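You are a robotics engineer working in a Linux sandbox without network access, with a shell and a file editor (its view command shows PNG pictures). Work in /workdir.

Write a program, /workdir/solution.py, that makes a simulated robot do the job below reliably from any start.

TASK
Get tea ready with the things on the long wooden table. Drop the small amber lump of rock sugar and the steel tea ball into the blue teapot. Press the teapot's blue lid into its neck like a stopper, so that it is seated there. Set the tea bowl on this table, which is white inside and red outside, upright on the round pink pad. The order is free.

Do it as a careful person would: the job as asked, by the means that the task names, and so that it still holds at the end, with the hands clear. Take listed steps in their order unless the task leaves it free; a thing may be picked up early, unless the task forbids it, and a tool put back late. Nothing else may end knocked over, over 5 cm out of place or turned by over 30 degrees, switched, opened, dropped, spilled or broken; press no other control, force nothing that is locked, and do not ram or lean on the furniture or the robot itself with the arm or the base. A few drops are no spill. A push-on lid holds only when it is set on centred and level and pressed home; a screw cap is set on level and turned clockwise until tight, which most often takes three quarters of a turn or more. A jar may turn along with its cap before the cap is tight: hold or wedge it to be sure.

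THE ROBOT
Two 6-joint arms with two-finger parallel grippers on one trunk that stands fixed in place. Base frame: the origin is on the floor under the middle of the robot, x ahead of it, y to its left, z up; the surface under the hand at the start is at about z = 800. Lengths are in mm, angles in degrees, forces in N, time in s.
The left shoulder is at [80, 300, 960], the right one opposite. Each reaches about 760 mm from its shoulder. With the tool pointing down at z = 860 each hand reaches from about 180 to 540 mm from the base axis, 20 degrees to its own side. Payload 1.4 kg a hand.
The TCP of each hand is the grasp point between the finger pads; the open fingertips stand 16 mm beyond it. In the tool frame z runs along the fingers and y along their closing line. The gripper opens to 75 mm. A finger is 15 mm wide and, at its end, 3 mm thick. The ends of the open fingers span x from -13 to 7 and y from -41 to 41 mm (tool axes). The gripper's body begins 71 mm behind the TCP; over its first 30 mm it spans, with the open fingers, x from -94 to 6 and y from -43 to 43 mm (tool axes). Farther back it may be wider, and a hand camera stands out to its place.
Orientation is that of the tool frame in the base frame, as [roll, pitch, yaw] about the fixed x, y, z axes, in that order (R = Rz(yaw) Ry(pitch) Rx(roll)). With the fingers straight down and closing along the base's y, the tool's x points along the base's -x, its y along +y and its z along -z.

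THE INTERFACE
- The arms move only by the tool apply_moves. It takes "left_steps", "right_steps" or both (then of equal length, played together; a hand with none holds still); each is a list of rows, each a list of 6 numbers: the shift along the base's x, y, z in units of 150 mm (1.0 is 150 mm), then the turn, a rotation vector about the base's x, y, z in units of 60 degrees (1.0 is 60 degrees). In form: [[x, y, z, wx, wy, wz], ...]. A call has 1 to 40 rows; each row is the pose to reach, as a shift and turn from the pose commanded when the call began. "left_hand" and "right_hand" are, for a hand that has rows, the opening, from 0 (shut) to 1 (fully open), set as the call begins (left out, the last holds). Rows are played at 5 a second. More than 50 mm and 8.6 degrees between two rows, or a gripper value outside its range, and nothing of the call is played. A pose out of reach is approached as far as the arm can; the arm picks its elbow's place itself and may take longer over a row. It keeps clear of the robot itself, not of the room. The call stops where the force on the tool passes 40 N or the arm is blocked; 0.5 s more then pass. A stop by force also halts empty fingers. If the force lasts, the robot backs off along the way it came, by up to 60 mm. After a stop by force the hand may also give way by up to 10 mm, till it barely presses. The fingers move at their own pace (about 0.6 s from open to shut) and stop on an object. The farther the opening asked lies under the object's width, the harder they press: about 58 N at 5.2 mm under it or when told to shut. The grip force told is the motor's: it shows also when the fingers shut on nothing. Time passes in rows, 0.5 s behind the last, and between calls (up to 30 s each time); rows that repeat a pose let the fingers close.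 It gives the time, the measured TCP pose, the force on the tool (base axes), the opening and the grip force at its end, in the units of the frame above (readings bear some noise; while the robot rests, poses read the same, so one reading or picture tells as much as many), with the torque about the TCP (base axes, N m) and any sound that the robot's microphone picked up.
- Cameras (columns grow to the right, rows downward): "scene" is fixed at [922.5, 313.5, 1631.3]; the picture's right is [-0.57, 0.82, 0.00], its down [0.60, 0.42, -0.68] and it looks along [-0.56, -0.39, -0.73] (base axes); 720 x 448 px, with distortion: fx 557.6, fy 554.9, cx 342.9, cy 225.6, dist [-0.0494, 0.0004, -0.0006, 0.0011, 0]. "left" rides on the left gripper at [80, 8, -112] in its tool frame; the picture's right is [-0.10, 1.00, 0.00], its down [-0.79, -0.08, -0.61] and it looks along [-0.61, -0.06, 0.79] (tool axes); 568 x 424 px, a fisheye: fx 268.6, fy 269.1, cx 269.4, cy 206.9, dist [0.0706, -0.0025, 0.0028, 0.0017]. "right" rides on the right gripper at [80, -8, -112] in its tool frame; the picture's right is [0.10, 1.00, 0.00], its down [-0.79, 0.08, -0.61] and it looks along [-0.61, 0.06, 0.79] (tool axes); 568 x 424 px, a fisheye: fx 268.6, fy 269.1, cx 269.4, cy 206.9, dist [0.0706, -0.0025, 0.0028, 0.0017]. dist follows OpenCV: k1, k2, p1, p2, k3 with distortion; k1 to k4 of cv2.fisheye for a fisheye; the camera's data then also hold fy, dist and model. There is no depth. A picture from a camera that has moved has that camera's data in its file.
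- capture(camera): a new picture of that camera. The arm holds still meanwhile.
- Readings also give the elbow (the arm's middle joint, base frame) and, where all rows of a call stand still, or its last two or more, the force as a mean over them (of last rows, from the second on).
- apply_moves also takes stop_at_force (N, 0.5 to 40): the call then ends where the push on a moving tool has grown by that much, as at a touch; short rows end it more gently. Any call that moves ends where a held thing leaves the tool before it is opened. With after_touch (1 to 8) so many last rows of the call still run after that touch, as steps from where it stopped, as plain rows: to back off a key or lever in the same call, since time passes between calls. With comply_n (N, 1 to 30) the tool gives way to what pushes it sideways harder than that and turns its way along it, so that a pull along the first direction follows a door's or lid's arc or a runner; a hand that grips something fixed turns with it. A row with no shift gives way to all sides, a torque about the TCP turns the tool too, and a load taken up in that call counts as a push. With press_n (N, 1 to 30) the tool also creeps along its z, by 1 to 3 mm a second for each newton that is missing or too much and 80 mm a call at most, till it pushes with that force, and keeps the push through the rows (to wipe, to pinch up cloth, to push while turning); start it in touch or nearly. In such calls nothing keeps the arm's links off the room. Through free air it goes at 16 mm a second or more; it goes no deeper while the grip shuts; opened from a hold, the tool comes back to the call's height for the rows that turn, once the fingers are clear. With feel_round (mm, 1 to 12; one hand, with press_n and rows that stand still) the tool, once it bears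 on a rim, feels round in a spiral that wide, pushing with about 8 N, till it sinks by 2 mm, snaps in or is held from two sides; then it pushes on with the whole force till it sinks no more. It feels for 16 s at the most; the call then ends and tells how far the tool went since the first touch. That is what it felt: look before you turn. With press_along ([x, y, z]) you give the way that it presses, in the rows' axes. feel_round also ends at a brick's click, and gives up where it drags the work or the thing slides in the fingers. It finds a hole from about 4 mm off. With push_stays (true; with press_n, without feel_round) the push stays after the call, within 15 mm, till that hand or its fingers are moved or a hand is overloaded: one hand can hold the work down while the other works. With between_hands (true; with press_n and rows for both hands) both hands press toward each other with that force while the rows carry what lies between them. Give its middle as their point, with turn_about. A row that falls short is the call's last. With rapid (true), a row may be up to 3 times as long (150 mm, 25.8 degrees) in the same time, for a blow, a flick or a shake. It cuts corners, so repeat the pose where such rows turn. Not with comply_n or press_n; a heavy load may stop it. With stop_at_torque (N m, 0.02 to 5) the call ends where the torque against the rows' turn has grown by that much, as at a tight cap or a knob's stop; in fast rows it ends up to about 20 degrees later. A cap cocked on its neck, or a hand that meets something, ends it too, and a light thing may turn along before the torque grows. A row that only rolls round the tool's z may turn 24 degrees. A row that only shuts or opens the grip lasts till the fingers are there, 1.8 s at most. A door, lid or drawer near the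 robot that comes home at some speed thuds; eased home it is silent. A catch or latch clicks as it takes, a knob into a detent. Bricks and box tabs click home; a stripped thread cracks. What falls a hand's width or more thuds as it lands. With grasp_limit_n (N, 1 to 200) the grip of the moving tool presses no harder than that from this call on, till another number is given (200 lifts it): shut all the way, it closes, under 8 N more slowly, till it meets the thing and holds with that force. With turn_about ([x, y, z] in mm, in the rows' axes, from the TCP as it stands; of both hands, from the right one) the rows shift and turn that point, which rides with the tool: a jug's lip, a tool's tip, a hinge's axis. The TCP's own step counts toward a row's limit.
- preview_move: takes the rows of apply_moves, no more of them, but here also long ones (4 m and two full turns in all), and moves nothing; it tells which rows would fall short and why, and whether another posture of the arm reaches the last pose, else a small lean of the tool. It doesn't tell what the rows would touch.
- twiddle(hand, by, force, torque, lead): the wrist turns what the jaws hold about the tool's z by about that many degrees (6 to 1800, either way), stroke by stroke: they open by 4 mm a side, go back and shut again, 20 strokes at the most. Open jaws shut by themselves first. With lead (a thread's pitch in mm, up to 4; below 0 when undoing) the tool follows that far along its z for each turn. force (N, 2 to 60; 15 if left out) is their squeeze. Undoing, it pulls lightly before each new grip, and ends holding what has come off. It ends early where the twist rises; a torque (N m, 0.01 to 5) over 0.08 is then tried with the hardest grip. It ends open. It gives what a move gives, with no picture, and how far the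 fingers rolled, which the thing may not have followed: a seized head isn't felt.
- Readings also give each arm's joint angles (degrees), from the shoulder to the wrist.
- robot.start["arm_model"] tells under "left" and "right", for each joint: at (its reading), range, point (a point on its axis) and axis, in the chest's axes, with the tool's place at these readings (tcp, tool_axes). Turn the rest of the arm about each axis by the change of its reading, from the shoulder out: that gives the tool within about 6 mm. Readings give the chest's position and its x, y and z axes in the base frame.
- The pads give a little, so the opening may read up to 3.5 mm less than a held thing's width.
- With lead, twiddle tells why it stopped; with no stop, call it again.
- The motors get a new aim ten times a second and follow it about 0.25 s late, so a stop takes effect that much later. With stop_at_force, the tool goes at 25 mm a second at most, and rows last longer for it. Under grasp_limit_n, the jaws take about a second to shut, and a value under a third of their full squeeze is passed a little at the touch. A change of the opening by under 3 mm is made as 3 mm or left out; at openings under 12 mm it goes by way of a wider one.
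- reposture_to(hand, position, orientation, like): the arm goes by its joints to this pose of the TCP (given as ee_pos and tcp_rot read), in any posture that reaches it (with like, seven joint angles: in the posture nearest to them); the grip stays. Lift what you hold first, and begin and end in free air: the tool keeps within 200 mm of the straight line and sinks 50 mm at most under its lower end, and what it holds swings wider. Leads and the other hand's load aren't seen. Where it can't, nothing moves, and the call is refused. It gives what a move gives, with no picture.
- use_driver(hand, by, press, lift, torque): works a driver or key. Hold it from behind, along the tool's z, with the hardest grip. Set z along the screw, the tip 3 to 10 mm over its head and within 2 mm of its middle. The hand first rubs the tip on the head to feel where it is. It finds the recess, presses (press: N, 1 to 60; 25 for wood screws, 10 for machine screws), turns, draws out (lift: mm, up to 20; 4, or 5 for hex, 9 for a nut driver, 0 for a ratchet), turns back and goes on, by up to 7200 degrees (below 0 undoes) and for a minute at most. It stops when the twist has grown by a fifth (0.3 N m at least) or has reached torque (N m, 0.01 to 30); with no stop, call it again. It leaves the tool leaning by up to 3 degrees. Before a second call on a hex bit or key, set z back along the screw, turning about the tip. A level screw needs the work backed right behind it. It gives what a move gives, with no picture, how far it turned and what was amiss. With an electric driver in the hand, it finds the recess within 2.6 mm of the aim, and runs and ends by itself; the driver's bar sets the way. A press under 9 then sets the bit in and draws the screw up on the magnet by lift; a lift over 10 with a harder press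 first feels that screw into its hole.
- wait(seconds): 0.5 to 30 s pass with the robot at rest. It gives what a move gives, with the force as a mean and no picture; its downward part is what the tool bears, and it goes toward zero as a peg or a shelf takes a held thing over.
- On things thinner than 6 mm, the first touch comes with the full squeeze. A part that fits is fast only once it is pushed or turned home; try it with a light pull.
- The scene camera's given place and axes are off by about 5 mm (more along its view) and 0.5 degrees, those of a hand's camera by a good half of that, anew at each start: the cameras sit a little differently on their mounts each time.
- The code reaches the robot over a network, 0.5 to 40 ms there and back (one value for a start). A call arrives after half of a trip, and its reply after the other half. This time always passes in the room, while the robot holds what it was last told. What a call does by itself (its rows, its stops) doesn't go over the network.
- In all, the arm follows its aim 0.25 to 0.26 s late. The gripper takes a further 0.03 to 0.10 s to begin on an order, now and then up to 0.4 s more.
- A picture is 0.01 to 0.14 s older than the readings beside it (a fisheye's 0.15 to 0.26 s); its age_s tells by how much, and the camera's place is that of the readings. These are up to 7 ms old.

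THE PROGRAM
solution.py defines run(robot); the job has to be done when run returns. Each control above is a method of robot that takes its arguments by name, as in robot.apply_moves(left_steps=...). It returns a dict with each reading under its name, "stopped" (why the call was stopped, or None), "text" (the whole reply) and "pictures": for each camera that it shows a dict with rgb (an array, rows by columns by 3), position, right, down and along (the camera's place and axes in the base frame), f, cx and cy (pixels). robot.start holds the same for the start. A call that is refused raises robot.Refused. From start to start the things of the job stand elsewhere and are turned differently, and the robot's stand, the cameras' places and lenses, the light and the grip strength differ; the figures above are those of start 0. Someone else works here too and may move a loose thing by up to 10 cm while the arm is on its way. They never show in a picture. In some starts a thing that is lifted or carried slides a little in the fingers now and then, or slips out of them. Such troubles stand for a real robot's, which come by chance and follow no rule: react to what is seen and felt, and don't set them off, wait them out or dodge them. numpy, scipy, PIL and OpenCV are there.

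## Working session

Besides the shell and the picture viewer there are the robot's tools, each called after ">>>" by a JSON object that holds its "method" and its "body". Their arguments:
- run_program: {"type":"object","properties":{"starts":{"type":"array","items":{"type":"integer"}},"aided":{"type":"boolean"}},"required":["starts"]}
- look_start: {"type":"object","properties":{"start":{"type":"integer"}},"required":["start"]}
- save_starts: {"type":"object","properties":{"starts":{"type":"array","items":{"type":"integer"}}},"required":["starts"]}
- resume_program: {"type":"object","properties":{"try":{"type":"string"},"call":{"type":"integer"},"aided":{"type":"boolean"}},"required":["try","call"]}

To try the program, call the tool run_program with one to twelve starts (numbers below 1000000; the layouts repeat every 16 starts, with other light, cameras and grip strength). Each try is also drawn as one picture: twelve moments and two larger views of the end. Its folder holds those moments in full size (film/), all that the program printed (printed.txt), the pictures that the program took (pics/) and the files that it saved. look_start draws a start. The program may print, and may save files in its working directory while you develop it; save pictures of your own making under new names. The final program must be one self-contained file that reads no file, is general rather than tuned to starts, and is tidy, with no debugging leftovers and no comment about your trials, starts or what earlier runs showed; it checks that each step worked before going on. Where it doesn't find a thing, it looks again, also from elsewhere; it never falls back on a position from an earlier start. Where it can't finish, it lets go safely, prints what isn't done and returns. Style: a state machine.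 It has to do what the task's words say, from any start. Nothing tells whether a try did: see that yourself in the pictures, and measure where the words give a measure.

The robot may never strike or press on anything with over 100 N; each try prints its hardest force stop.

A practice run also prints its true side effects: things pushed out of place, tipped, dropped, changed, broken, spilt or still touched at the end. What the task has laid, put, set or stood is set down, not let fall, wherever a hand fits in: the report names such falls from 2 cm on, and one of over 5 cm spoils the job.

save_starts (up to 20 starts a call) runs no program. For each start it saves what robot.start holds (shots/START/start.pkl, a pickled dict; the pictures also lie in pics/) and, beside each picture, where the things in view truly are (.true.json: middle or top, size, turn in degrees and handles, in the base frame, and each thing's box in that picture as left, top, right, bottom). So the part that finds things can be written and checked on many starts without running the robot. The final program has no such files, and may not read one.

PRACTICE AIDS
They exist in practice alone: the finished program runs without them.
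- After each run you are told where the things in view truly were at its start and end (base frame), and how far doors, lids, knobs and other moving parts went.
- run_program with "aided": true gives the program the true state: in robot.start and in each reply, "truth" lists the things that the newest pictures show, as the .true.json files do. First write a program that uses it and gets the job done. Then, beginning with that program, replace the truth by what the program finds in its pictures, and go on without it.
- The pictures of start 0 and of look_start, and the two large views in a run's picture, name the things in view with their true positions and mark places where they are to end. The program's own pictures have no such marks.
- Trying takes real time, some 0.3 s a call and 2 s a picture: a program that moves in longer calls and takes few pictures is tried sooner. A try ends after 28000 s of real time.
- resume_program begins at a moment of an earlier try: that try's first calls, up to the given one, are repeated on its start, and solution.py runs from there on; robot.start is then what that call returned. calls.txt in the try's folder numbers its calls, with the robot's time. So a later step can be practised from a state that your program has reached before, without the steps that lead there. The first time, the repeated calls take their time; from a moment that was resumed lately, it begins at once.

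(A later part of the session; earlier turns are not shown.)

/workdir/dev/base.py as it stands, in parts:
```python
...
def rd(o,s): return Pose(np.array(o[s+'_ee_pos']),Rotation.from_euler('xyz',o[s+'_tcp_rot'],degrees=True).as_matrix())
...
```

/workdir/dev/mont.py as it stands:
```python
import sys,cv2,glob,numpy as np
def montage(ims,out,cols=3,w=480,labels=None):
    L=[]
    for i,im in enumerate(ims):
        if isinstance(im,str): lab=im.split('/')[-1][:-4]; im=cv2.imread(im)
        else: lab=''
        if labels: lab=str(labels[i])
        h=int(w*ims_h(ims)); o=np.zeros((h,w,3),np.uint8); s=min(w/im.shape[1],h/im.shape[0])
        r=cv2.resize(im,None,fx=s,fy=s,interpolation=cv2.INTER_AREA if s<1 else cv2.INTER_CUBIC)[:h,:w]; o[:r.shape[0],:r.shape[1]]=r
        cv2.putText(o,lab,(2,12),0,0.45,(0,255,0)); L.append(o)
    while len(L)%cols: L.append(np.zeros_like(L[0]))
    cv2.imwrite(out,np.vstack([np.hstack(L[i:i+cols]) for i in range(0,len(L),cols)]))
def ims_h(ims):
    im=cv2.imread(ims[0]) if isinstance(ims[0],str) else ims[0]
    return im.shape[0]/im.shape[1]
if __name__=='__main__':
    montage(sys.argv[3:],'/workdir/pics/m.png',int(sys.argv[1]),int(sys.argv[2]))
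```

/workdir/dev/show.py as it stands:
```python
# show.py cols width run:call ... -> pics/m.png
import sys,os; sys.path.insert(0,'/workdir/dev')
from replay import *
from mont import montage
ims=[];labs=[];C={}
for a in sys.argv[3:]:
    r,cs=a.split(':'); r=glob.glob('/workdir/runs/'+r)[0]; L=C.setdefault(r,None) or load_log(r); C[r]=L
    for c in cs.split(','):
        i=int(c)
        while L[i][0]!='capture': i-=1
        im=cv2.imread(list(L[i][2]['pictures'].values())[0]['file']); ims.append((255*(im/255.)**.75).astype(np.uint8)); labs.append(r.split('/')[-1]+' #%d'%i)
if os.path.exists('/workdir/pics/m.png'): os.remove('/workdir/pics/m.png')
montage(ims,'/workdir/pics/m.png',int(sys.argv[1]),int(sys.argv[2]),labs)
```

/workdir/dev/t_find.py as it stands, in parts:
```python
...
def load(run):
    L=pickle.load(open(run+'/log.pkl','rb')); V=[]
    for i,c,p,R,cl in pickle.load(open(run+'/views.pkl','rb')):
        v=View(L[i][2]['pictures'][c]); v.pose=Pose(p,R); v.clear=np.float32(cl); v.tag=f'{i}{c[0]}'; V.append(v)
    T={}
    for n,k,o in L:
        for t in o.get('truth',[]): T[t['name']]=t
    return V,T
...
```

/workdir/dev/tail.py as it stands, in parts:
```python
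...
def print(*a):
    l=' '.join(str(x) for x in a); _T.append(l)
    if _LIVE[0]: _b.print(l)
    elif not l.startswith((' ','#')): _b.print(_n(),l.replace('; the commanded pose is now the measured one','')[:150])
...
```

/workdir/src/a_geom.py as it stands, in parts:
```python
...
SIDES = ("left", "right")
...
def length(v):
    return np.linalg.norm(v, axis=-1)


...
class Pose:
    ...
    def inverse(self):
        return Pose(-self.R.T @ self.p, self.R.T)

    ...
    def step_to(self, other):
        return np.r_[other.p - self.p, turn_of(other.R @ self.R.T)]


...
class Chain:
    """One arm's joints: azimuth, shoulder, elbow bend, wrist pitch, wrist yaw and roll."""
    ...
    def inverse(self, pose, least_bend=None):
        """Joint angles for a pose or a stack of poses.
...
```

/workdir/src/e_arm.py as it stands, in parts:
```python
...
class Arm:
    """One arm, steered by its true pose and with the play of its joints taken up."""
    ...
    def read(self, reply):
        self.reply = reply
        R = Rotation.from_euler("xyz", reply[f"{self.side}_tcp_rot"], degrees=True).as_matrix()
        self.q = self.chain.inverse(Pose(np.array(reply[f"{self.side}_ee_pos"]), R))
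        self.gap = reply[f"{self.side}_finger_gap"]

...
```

```bash
cd /workdir && python3 dev/show.py 3 620 '018_start4:34,37,62,111,115,32'; sed -n '/^#79 STATE park/,/^#116/p' runs/018_start4/trace.txt | cut -c1-200; awk '/STATE fetch lid/{f=1} f' runs/018_start4/trace.txt | cut -c1-200 | head -120
```

```text
#79 STATE park sugar
   #84 look 49 [-1.1  1.5 -2.4  0.4  0.1 -0. ]
   #84 load True [-0.5 -1.6 -0.4 -0.2  0.   0.3] at [379.6  -1.3 799.3] tilt 0.8 fit 0.71 0.47
   #85 grip left 47 -> 47.3 0.0 [377.4   6.4 815.9] lean 50
   #87 locate sugar 1 True [379.2   2.3 798.9] [-0.4  3.6 -0.5] (K 0.53 1.0) (0.83 0.53 1.0)
#87 STATE choose sugar
#89 STATE fetch sugar
   #92 locate sugar 1 True [380.    0.2 800. ] [ 0.8 -2.   1.2] (K 0.72 1.0) (0.79 0.68 1.0)
   #94 locate sugar 1 True [380.1  -0.1 800.4] [ 0.2 -0.4  0.4] (K 0.83 1.0) (0.75 0.82 1.0)
   #96 locate sugar 1 True [379.8  -0.2 800.9] [-0.4 -0.1  0.5] (K 0.85 1.0) (0.82 0.85 1.0)
   #97 grip right 0 -> 17.8 3.9 [377.8   0.4 816.9] lean 0
#98 STATE carry sugar
   #99 load True [-1.9  0.9 -1.8  1.8 -0.3  0. ] at [377.4  -1.7 832. ] tilt 0.7 fit 0.82 0.47
#99 STATE drop sugar
   #102 locate teapot 1 True [ 519.8 -260.3  799.5] [-0.2  0.  -1. ] (K 0.69 2.3) (0.40 0.66 2.3)
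   #105 locate teapot 1 True [ 519.3 -260.4  800.3] [-0.5 -0.1  0.8] (K 0.52 1.9)
   #106 grip right 29 -> 28.8 0.1 [ 517.9 -261.8  917.9] lean 20
#108 STATE confirm_drop sugar
   #111 locate sugar 2 True [576.1 373.2 800.1]  (0.41 0.70 1.0)
Setback: the sugar lies beside the teapot
#111 STATE recover sugar
#111 STATE choose sugar
#112 STATE fetch sugar
   #114 locate sugar 1 False   (K 0.00 1.0 @576,373)
   #115 locate sugar 2 False   (K 0.00 1.0 @576,373)
Setback: the sugar is not where it was
#115 STATE recover sugar
#116 STATE choose sugar
#493 STATE fetch lid
   #495 locate lid 1 True [ 415. -464.  801.] [-0.9 -0.2  0.1] (K 0.68 1.0) (0.83 0.63 1.0)
   #497 locate lid 1 True [ 414.6 -463.8  801.1] [-0.4  0.2  0.2] (K 0.60 1.0) (0.79 0.63 1.0)
   #499 locate lid 1 True [ 414.7 -463.9  800.5] [ 0.  -0.1 -0.7] (K 0.53 0.8) (0.67 0.51 0.8)
   #503 grip right 0 -> 20.9 59.0 [ 412.  -463.2  845.7] lean 22
#504 STATE carry lid
   #505 load True [-1.8 -0.  -0.2 -0.1 -2.8  0. ] at [ 414.5 -464.2  832.4] tilt 2.5 fit 0.70 0.83
#505 STATE seat lid
   #507 locate teapot 1 True [ 519.4 -260.   799.9] [ 0.2  0.4 -0.5] (K 0.58 1.5) (0.62 0.52 0.5 @562,-252)
   #507 load True [-0.3  0.2  0.8 -0.1 -0.1  0. ] at [ 501.9 -262.3  975.1] tilt 0.5 fit 0.80 0.83
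   #513 locate teapot 1 True [ 519.3 -260.   799.9] [-0.1  0.  -0. ] (K 0.60 1.2) (0.63 0.57 0.5 @561,-251)
   #513 load True [-0.1  0.1  0.1 -0.  -0.3  0. ] at [ 520.7 -258.6  929.1] tilt 0.3 fit 0.80 0.83
   #515 locate teapot 1 True [ 519.2 -260.   800.3] [-0.1 -0.1  0.4] (K 0.46 1.1) (0.45 0.39 0.5 @562,-252)
   #515 load True [-0.1 -0.1  0.2  0.1  0.  -0. ] at [ 519.1 -259.4  917.5] tilt 0.4 fit 0.66 0.83
   #520 locate teapot 1 True [ 519.2 -260.   800.3] [-0. -0. -0.] (K 0.46 1.0) (0.39 0.29 0.6 @567,-244)
   #520 load True [-0.6  0.1  0.3  0.  -0.1 -0. ] at [ 523.4 -259.3  905.5] tilt 0.8 fit 0.68 0.83
#520 STATE press lid
   #522 exert [  2.7   0.2 -33. ] felt [-3.7  0.5 27. ] moved [-1.2 -0.6 -1.4  0.3  0.1 -0.1]
  #524 !! stopped in row 1 (right hand): the arm was blocked; the commanded pose is now the measured one []
Setback: the right arm has stopped: stopped in row 1 (right hand): the arm was blocked; the commanded pose is now the measured one
#524 STATE recover lid
#525 STATE carry lid
   #526 load True [-1.1 -0.   0.1 -0.4 -1.8  0.1] at [ 518.7 -259.8  914.6] tilt 1.2 fit 0.71 0.82
#526 STATE seat lid
   #528 locate teapot 1 True [ 519.7 -259.9  800.1] [ 0.5  0.1 -0.2] (K 0.59 1.2) (0.45 0.84 0.4 @561,-252)
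   #528 load True [ 0.2  0.  -0.1  0.4 -0.3 -0.1] at [ 500.4 -263.   968.3] tilt 1.1 fit 0.82 0.82
   #534 locate teapot 1 True [ 519.8 -259.9  799.9] [ 0.1  0.  -0.2] (K 0.59 1.2) (0.45 0.59 0.5 @558,-252) (0.42 0.55 1.2)
   #534 load True [-0.1  0.   0.1 -0.1 -0.2  0. ] at [ 519.5 -259.4  932. ] tilt 0.1 fit 0.88 0.82
   #538 locate teapot 1 True [ 519.5 -259.9  800.6] [-0.3 -0.   0.7] (K 0.51 1.1) (0.45 0.41 0.5 @562,-251) (0.42 0.51 1.1)
   #538 load True [-0.1 -0.   0.1 -0.2  0.1  0.1] at [ 519.7 -259.6  917.2] tilt 0.4 fit 0.67 0.82
   #543 locate teapot 1 True [ 519.4 -260.1  800.4] [-0.  -0.1 -0.1] (K 0.45 1.1)
   #543 load True [-0.1  0.  -0.   0.   0.4 -0. ] at [ 521.9 -260.2  905.9] tilt 0.3 fit 0.51 0.82
#543 STATE press lid
   #545 exert [  2.4   0.2 -33. ] felt [-3.1 -0.7 25.6] moved [-0.8 -0.2  0.4  0.1 -0.1  0.1]
  #546 !! stopped in row 11 (right hand): the arm was blocked; the commanded pose is now the measured one []
   #547 exert [  2.8   0.2 -38.7] felt [1.1 0.5 3.8] moved [ 0.6  0.6 -3.2  0.1  0.3  0. ]
  #548 !! stopped in row 10 (right hand): the arm was blocked; the commanded pose is now the measured one []
   #549 exert [  3.1   0.2 -42.9] felt [3.  1.2 5.6] moved [ 0.7 -0.3  0.1 -0.   0.1 -0.1]
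Setback: the lid could not be pressed firmly
#549 STATE recover lid
#550 STATE carry lid
   #551 load True [-1.7  0.2  0.3 -0.4 -2.6  0.1] at [ 519.6 -260.4  914.9] tilt 1.2 fit 0.54 0.80
#551 STATE park lid
   #559 load True [ 0.  -0.  -0.3  0.4 -1.  -0.1] at [379.5  -0.3 802.2] tilt 1.5 fit 0.73 0.80
   #560 grip right 48 -> 47.8 0.1 [377.8  -2.3 846.9] lean 15
   #562 locate lid 1 True [378.3  -0.7 801.7] [-1.2 -0.4 -0.5] (K 0.58 1.0) (0.80 0.78 1.0)
#562 STATE choose lid
#564 STATE fetch lid
   #566 locate lid 1 True [378.4  -0.3 801.1] [ 0.1  0.4 -0.7] (K 0.65 1.0) (0.80 0.63 1.0)
   #568 locate lid 1 True [378.   -0.7 800.6] [-0.4 -0.4 -0.5] (K 0.48 1.0) (0.80 0.55 1.0)
   #570 locate lid 1 True [377.7  -0.9 800.8] [-0.3 -0.1  0.2] (K 0.54 0.9) (0.68 0.63 0.9)
   #571 grip right 0 -> 20.9 59.2 [376.   -2.6 846.2] lean 22
#572 STATE carry lid
   #573 load True [-1.7  0.6 -0.1 -0.2 -2.9  0.1] at [377.5   0.1 832.1] tilt 2.6 fit 0.73 0.85
#573 STATE seat lid
   #575 locate teapot 1 True [ 519.9 -259.9  799.8] [ 0.5  0.2 -0.6] (K 0.65 1.4) (0.62 0.69 0.5 @562,-253)
   #575 load True [-0.3  0.1  0.7  0.1 -0.2 -0. ] at [ 501.1 -261.4  979.9] tilt 0.7 fit 0.80 0.83
   #577 locate teapot 1 True [ 519.7 -259.9  799.9] [-0.2 -0.   0. ] (K 0.59 1.2) (0.63 0.53 0.5 @561,-250)
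   #577 load True [-0.   0.  -0.1 -0.1 -0.1  0. ] at [ 519.8 -259.3  932.5] tilt 0.2 fit 0.84 0.83
   #581 locate teapot 1 True [ 519.7 -260.   800.2] [-0.1 -0.1  0.3] (K 0.49 1.0) (0.56 0.37 0.5 @567,-257)
   #581 load True [-0.2 -0.   0.2 -0.2 -0.   0.1] at [ 520. -260.  917.] tilt 0.3 fit 0.72 0.83
   #585 locate teapot 1 True [ 519.5 -260.   800.3] [-0.1  0.   0.1] (K 0.47 1.0) (0.46 0.43 1.0)
   #585 load True [-0.2 -0.   0.2  0.   0.1 -0. ] at [ 521.9 -260.8  906. ] tilt 0.3 fit 0.46 0.83
#585 STATE press lid
   #587 exert [  2.7   0.1 -33. ] felt [-3.7 -1.  26.8] moved [-2.7 -0.7 -0.5  0.3  0.3 -0.1]
   #589 exert [  3.    0.2 -36.9] felt [-0.4 -0.4 31.9] moved [-0.6  0.1 -1.6 -0.1 -0.2  0.1]
   #590 load True [  8.6  -0.2  -8.5   1.2 -11.2  -0.3] at [ 507.5 -262.6  909.3] tilt 11.4 fit 0.53 0.85
Setback: the lid does not sit right
#590 STATE recover lid
#591 STATE carry lid
   #592 load True [  4.   -0.7  -0.7  -0.1 -14.6   0.1] at [ 502.5 -263.4  934.2] tilt 26.1 fit 0.52 0.87
#592 STATE park lid
   #598 settled [ 1.4 -1.3 -9.8 -0.9 -0.1  0. ]
   #600 look 533 [ 0.8  0.1  3.2 -0.3 -0.  -0.3]
   #600 load True [-14.9   1.    9.   -1.3  21.6   0.2] at [389.4  -7.4 813.5] tilt 22.3 fit 0.82 0.82
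Setback: the lid does not sit right
#600 STATE recover lid
#601 STATE carry lid
   #602 load True [-1.3  0.1  1.3  0.1 -1.8 -0. ] at [390.   -7.4 811.7] tilt 19.9 fit 0.82 0.82
#602 STATE park lid
   #607 load True [-0.4 -0.3 -0.5  0.2 -0.9 -0. ] at [381.6  -0.7 802.5] tilt 1.2 fit 0.84 0.82
   #608 grip right 48 -> 47.8 0.1 [379.9  -2.1 848.4] lean 13
   #610 locate lid 1 True [381.9   0.1 801.4] [ 0.3  0.8 -1.1] (K 0.77 1.0) (0.79 0.68 1.0)
#610 STATE choose lid
#612 STATE fetch lid
   #614 locate lid 1 True [381.1  -0.3 800.7] [-0.8 -0.4 -0.7] (K 0.53 1.0) (0.82 0.60 1.0)
   #616 locate lid 1 True [380.8  -0.9 801.4] [-0.3 -0.6  0.7] (K 0.55 1.0) (0.80 0.55 1.0)
   #621 locate lid 1 True [381.1  -0.3 800. ] [ 0.3  0.6 -1.4] (K 0.52 0.9) (0.68 0.52 0.9)
   #622 grip right 0 -> 20.9 58.9 [378.7  -3.  846.6] lean 22
#623 STATE carry lid
   #624 load True [-1.7  0.4 -0.7 -0.2 -3.1  0.1] at [380.1  -0.2 832.9] tilt 2.5 fit 0.67 0.85
#624 STATE seat lid
   #626 locate teapot 1 True [ 519.8 -260.   800.1] [ 0.2  0.  -0.1] (K 0.66 1.5) (0.62 0.66 0.5 @562,-253)
   #626 load True [ 0.1  0.1  0.1  0.3  0.2 -0.1] at [ 500.6 -258.3  976.6] tilt 0.2 fit 0.82 0.85
   #632 locate teapot 1 True [ 519.7 -260.1  800.1] [-0.1 -0.1 -0.1] (K 0.61 1.2) (0.63 0.37 0.5 @561,-251)
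   #632 load True [-0.1  0.   0.2 -0.3 -0.2  0.1] at [ 521.3 -261.2  932.8] tilt 0.5 fit 0.86 0.85
   #636 locate teapot 1 True [ 519.5 -260.   800.3] [-0.2  0.1  0.3] (K 0.45 1.0) (0.45 0.29 0.5 @562,-252)
   #636 load True [-0.2  0.   0.2 -0.1 -0.   0. ] at [ 519.8 -259.3  916.9] tilt 0.3 fit 0.67 0.85
   #640 locate teapot 1 True [ 519.5 -260.2  800.3] [-0.  -0.2 -0.1] (K 0.41 1.1)
   #640 load True [-0.2 -0.   0.1 -0.   0.1  0. ] at [ 521.9 -260.3  905.9] tilt 0.5 fit 0.54 0.83
#640 STATE press lid
   #642 exert [  2.7   0.2 -33. ] felt [-1.7 -0.2 27.5] moved [-1.6  0.6 -1.   0.1  0.1  0. ]
   #643 load True [  9.7  -0.8  -9.3   0.1 -11.1  -0. ] at [ 506.8 -262.4  910.5] tilt 11.2 fit 0.59 0.85
Setback: the lid does not sit right
#643 STATE recover lid
#644 STATE carry lid
   #645 load True [-17.6   1.1   6.7  -0.8  -7.3   0.4] at [ 525.3 -259.9  935.4] tilt 18.9 fit 0.39 0.77
#645 STATE park lid
   #650 load True [ 6.5 -0.2  3.   1.  15.6  0.1] at [382.2  -7.3 809.5] tilt 16.1 fit 0.84 0.82
Setback: the lid does not sit right
#650 STATE recover lid
#651 STATE carry lid
   #652 load True [-0.2  0.1  0.2  0.  -0.2  0. ] at [382.1  -6.4 819.1] tilt 15.9 fit 0.80 0.82
#652 STATE seat lid
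   #654 locate teapot 1 True [ 519.8 -259.8  800.1] [ 0.3  0.4 -0.2] (K 0.57 1.4) (0.63 0.71 0.5 @559,-252)
   #654 load True [-0.1  0.1 -0.2 -0.3  0.   0.1] at [ 502.4 -261.3  975.7] tilt 0.6 fit 0.92 0.82
   #657 locate teapot 1 True [ 519.7 -260.   799.9] [-0.1 -0.2 -0.2] (K 0.52 1.2) (0.51 0.32 1.3) (0.45 0.43 0.5 @557,-251)
   #657 load True [ 0.  -0.   0.1 -0.1 -0.1  0. ] at [ 519.9 -261.7  930.4] tilt 0.4 fit 0.86 0.82
   #661 locate teapot 1 True [ 519.5 -260.   800.3] [-0.2 -0.   0.3] (K 0.51 1.1) (0.45 0.54 0.5 @560,-252) (0.43 0.48 1.1)
   #661 load True [-0.2  0.   0.1 -0.2 -0.1  0.1] at [ 520.7 -259.3  917. ] tilt 0.2 fit 0.62 0.80
```

View /workdir/pics/m.png

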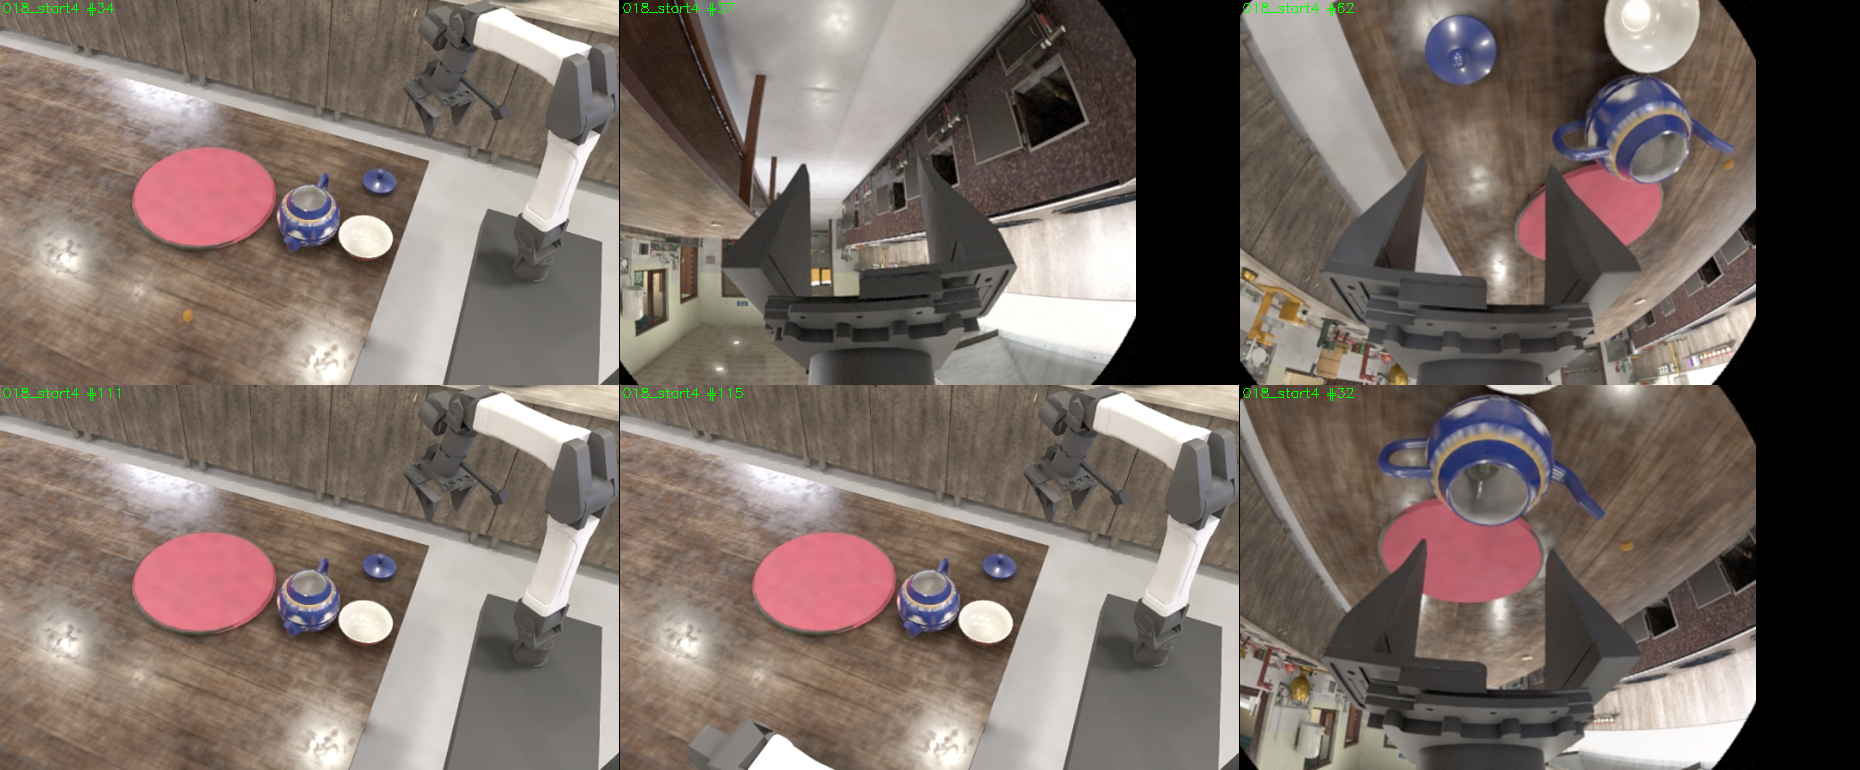

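```bash
cd /workdir && cat > dev/t_press.py <<'E'
exec(open('/workdir/dev/base.py').read())
for run in sum((sorted(glob.glob('/workdir/runs/'+a)) for a in sys.argv[1:]),[]):
    L=pickle.load(open(run+'/log.pkl','rb')); st=L[0][2]; ch={s:Chain(st,s) for s in SIDES}
    prev=st
    for i,(n,k,o) in enumerate(L):
        if n!='apply_moves': continue
        s='left' if 'left_steps' in k else 'right'; rows=np.array(k[s+'_steps'])*Arm.ROW_UNITS
        q0=ch[s].inverse(rd(prev,s)); q1=ch[s].inverse(rd(o,s)); mv=rd(prev,s).step_to(rd(o,s))
        if length(rows[-1,:3])-length(mv[:3])>35 or o['stopped']:
            print(run.split('/')[-1],i,len(rows),'cmd',rows[-1].round(0),'mv',mv[:3].round(0),'dq',(q1-q0).round(1)[1:4],'F',o[s+'_ft_force'],'dt %.1f'%(o['time']-prev['time']),(o['stopped'] or '')[:50])
        prev=o
E
python3 dev/t_press.py '016*' '017_start[04567]' '018*' | cut -c1-210
```

```text
016_start1 86 5 cmd [ 3. -0. 44. -0. -1. -0.] mv [ 2.  1. 34.] dq [-2.3 -4.8  7.2] F [-0.3, -0.9, -1.8] dt 1.3 stopped in row 5 (right hand): the held thing left
016_start1 126 15 cmd [-28. -13. -46.  -4.  10.   0.] mv [-2. -1. -3.] dq [-0.1  0.8 -0.3] F [-1.2, -1.3, 14.3] dt 5.1 
016_start1 127 11 cmd [ 28.  13.  46.   4. -10.  -0.] mv [1. 1. 2.] dq [-0.2 -0.1 -0.2] F [3.0, 0.8, 3.0] dt 2.7 
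016_start1 133 15 cmd [-64. -26. -84.  -8.  21.  -0.] mv [ -5.  -2. -11.] dq [0.9 0.9 0.3] F [-0.5, -0.3, 27.5] dt 5.0 
016_start1 134 11 cmd [ 64.  26.  84.   8. -21.   0.] mv [ 5.  2. 10.] dq [-0.8 -0.8 -0.4] F [-5.3, -2.3, 0.1] dt 2.7 
016_start1 139 15 cmd [-64. -25. -90.  -8.  21.   0.] mv [ -5.  -1. -11.] dq [ 0.6  1.4 -0.3] F [-3.5, -0.7, 28.4] dt 3.5 
016_start1 140 11 cmd [ 64.  25.  90.   8. -21.  -0.] mv [ 5.  0. 11.] dq [-1.1 -0.5 -0.6] F [3.7, 1.9, 4.2] dt 2.8 
016_start3 92 15 cmd [-34. -30. -64. -10.  11.   0.] mv [-1. -2. -4.] dq [-0.1  0.8 -0.3] F [3.0, 1.4, 14.9] dt 4.5 
016_start3 93 11 cmd [ 34.  30.  64.  10. -11.  -0.] mv [2. 1. 3.] dq [ 0.5 -1.5  0.9] F [-5.8, -4.5, -2.4] dt 2.8 
016_start3 99 15 cmd [ -71.  -65. -118.  -20.   22.    0.] mv [ -3.  -3. -14.] dq [1.2 0.8 0.3] F [1.7, 2.0, 27.9] dt 4.5 
016_start3 100 11 cmd [ 71.  65. 118.  20. -22.  -0.] mv [ 3.  3. 14.] dq [-1.7  0.3 -1.2] F [-4.7, -4.4, -2.6] dt 2.7 
016_start3 105 15 cmd [ -71.  -65. -114.  -20.   22.    0.] mv [ -4.  -3. -14.] dq [0.9 1.2 0. ] F [1.1, 2.1, 27.8] dt 3.5 
016_start3 106 11 cmd [ 71.  65. 114.  20. -22.  -0.] mv [ 3.  3. 14.] dq [-1.2 -0.5 -0.5] F [-3.8, -4.1, 0.0] dt 2.8 
017_start0 135 15 cmd [-105.   56. -121.   17.   30.   -0.] mv [ -7.   2. -16.] dq [1.1 1.1 0.5] F [0.7, -1.5, 27.1] dt 4.6 
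017_start0 136 11 cmd [105. -56. 121. -17. -30.   0.] mv [ 6. -1. 14.] dq [-1.4 -0.1 -1.4] F [-2.0, 0.8, -0.9] dt 2.8 
017_start4 98 15 cmd [-72.  -5. -99.  -2.  24.  -0.] mv [ -6.   0. -13.] dq [1.1 0.9 0.4] F [-2.9, 0.0, 25.5] dt 5.0 
017_start4 99 11 cmd [ 72.   5.  99.   2. -24.   0.] mv [ 5. -0. 12.] dq [-1.2 -0.5 -0.6] F [-0.6, 0.2, -3.2] dt 2.8 
017_start5 86 15 cmd [ -63.  -57. -113.  -19.   21.   -0.] mv [ -6.  -2. -16.] dq [1.6 0.3 1.1] F [1.4, 2.5, 26.5] dt 4.5 
017_start5 87 11 cmd [ 63.  57. 113.  19. -21.   0.] mv [ 5.  1. 15.] dq [-2.   0.5 -1.3] F [0.3, 0.0, -1.5] dt 2.8 
017_start6 87 15 cmd [-136.   56. -100.   15.   35.   -0.] mv [-0. -1. -2.] dq [0.2 0.  0. ] F [-0.7, 0.9, 6.2] dt 5.0 stopped in row 15 (left hand): the arm was blocked
017_start6 104 15 cmd [-128.   52. -105.   14.   34.   -0.] mv [ -8.  -0. -16.] dq [1.4 0.6 1.2] F [-6.1, 2.7, 28.8] dt 4.4 
017_start6 105 11 cmd [128. -52. 105. -14. -34.   0.] mv [ 8.  0. 14.] dq [-1.1 -1.  -0.5] F [-5.0, 2.4, 0.2] dt 2.7 
017_start7 93 15 cmd [-104.   30.  -75.    8.   28.   -0.] mv [ -7.   1. -10.] dq [0.9 0.5 1.2] F [2.0, -0.4, 28.6] dt 4.5 
017_start7 94 11 cmd [104. -30.  75.  -8. -28.   0.] mv [ 7. -1.  9.] dq [-1.  -0.2 -1.2] F [1.4, 0.9, 4.4] dt 2.7 
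018_start2 89 11 cmd [ -46.  -17. -102.   -7.   18.   -0.] mv [ -5.   0. -12.] dq [ 0.8  1.3 -0.2] F [-3.0, -2.3, 27.9] dt 3.8 
018_start2 90 9 cmd [ 46.  17. 102.   7. -18.   0.] mv [ 3. -0. 10.] dq [-1.1 -0.4 -0.2] F [8.6, 4.4, 3.3] dt 2.4 
018_start4 521 11 cmd [ -54.   -4. -104.   -2.   20.    0.] mv [ -4.   0. -13.] dq [ 0.9  1.2 -0.2] F [-3.7, 0.5, 27.0] dt 4.7 
018_start4 522 9 cmd [ 54.   4. 104.   2. -20.  -0.] mv [ 3. -1. 12.] dq [-1.2 -0.5 -0.1] F [-7.2, -0.2, -3.7] dt 2.3 
018_start4 523 11 cmd [ -63.   -5. -114.   -2.   23.   -0.] mv [ -4.  -0. -12.] dq [ 0.7  1.5 -0.6] F [-7.4, -0.7, 29.0] dt 2.7 
018_start4 524 9 cmd [ 63.   5. 114.   2. -23.   0.] mv [ 4.  1. 12.] dq [-1.  -0.7 -0.2] F [0.9, -0.1, 3.9] dt 0.7 stopped in row 1 (right hand): the arm was blocked
018_start4 544 11 cmd [-46.  -4. -98.  -2.  18.  -0.] mv [ -4.  -1. -13.] dq [ 0.5  2.  -1. ] F [-3.1, -0.7, 25.6] dt 4.7 
018_start4 545 9 cmd [ 46.   4.  98.   2. -18.   0.] mv [ 3.  0. 14.] dq [-0.9 -1.5  0.7] F [6.8, 1.2, 1.4] dt 2.6 
018_start4 546 11 cmd [ -57.   -6. -113.   -2.   21.   -0.] mv [ 0. -1. -3.] dq [-0.3  1.2 -1.1] F [1.1, 0.5, 3.8] dt 3.2 stopped in row 11 (right hand): the arm was blocke
018_start4 548 11 cmd [ -65.   -6. -127.   -2.   24.   -0.] mv [ 0. -1. -0.] dq [ 0.5 -0.8  0.6] F [3.0, 1.2, 5.6] dt 2.5 stopped in row 10 (right hand): the arm was blocke
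018_start4 586 11 cmd [ -54.   -3. -105.   -2.   21.   -0.] mv [ -4.   0. -14.] dq [ 0.7  1.8 -0.8] F [-3.7, -1.0, 26.8] dt 4.6 
018_start4 587 9 cmd [ 54.   3. 105.   2. -21.   0.] mv [ 1. -1. 13.] dq [-1.1 -1.   0.7] F [4.4, 0.4, 0.6] dt 2.3 
018_start4 588 11 cmd [ -64.   -5. -115.   -2.   23.   -0.] mv [ -4.   1. -14.] dq [ 0.8  1.6 -0.7] F [-0.4, -0.4, 31.9] dt 2.8 
018_start4 589 9 cmd [ 64.   5. 115.   2. -23.   0.] mv [ 3. -0. 12.] dq [-1.2 -0.5 -0.1] F [-0.1, 0.4, -1.8] dt 2.3 
018_start4 601 4 cmd [ 4.  2. 39.  1. -1. -0.] mv [0. 1. 2.] dq [-0.2 -0.1  0.1] F [-5.3, -4.6, 10.4] dt 2.3 
018_start4 641 11 cmd [ -54.   -5. -102.   -2.   20.   -0.] mv [ -4.   0. -13.] dq [ 0.7  1.7 -0.7] F [-1.7, -0.2, 27.5] dt 4.9 
018_start4 642 9 cmd [ 54.   5. 102.   2. -20.   0.] mv [ 2.  1. 12.] dq [-1.  -0.9  0.3] F [4.5, 0.9, 1.0] dt 2.4 
018_start6 102 11 cmd [-111.   46.  -99.   13.   30.   -0.] mv [ -7.   2. -15.] dq [1.2 0.7 1. ] F [-3.0, 0.8, 25.8] dt 3.8 
018_start6 103 9 cmd [111. -46.  99. -13. -30.   0.] mv [ 7. -1. 13.] dq [-1.  -0.9 -0.7] F [-3.9, 1.5, 1.1] dt 2.3 
018_start6 104 11 cmd [-131.   55. -109.   14.   35.    0.] mv [ -8.  -0. -15.] dq [1.1 1.  0.5] F [-1.1, -0.1, 32.9] dt 2.7 
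018_start6 105 9 cmd [131. -55. 109. -14. -35.  -0.] mv [ 7. -0. 15.] dq [-1.4 -0.6 -0.9] F [1.3, -1.2, 2.3] dt 2.4 
018_start8 104 11 cmd [ -66.   37. -105.   12.   21.    0.] mv [ -6.   2. -14.] dq [0.9 1.2 0.1] F [-5.2, 1.9, 28.1] dt 3.8 
018_start8 105 9 cmd [ 66. -37. 105. -12. -21.  -0.] mv [ 4. -2. 13.] dq [-1.1 -0.7 -0.3] F [-0.6, 1.0, 0.4] dt 2.3 
```

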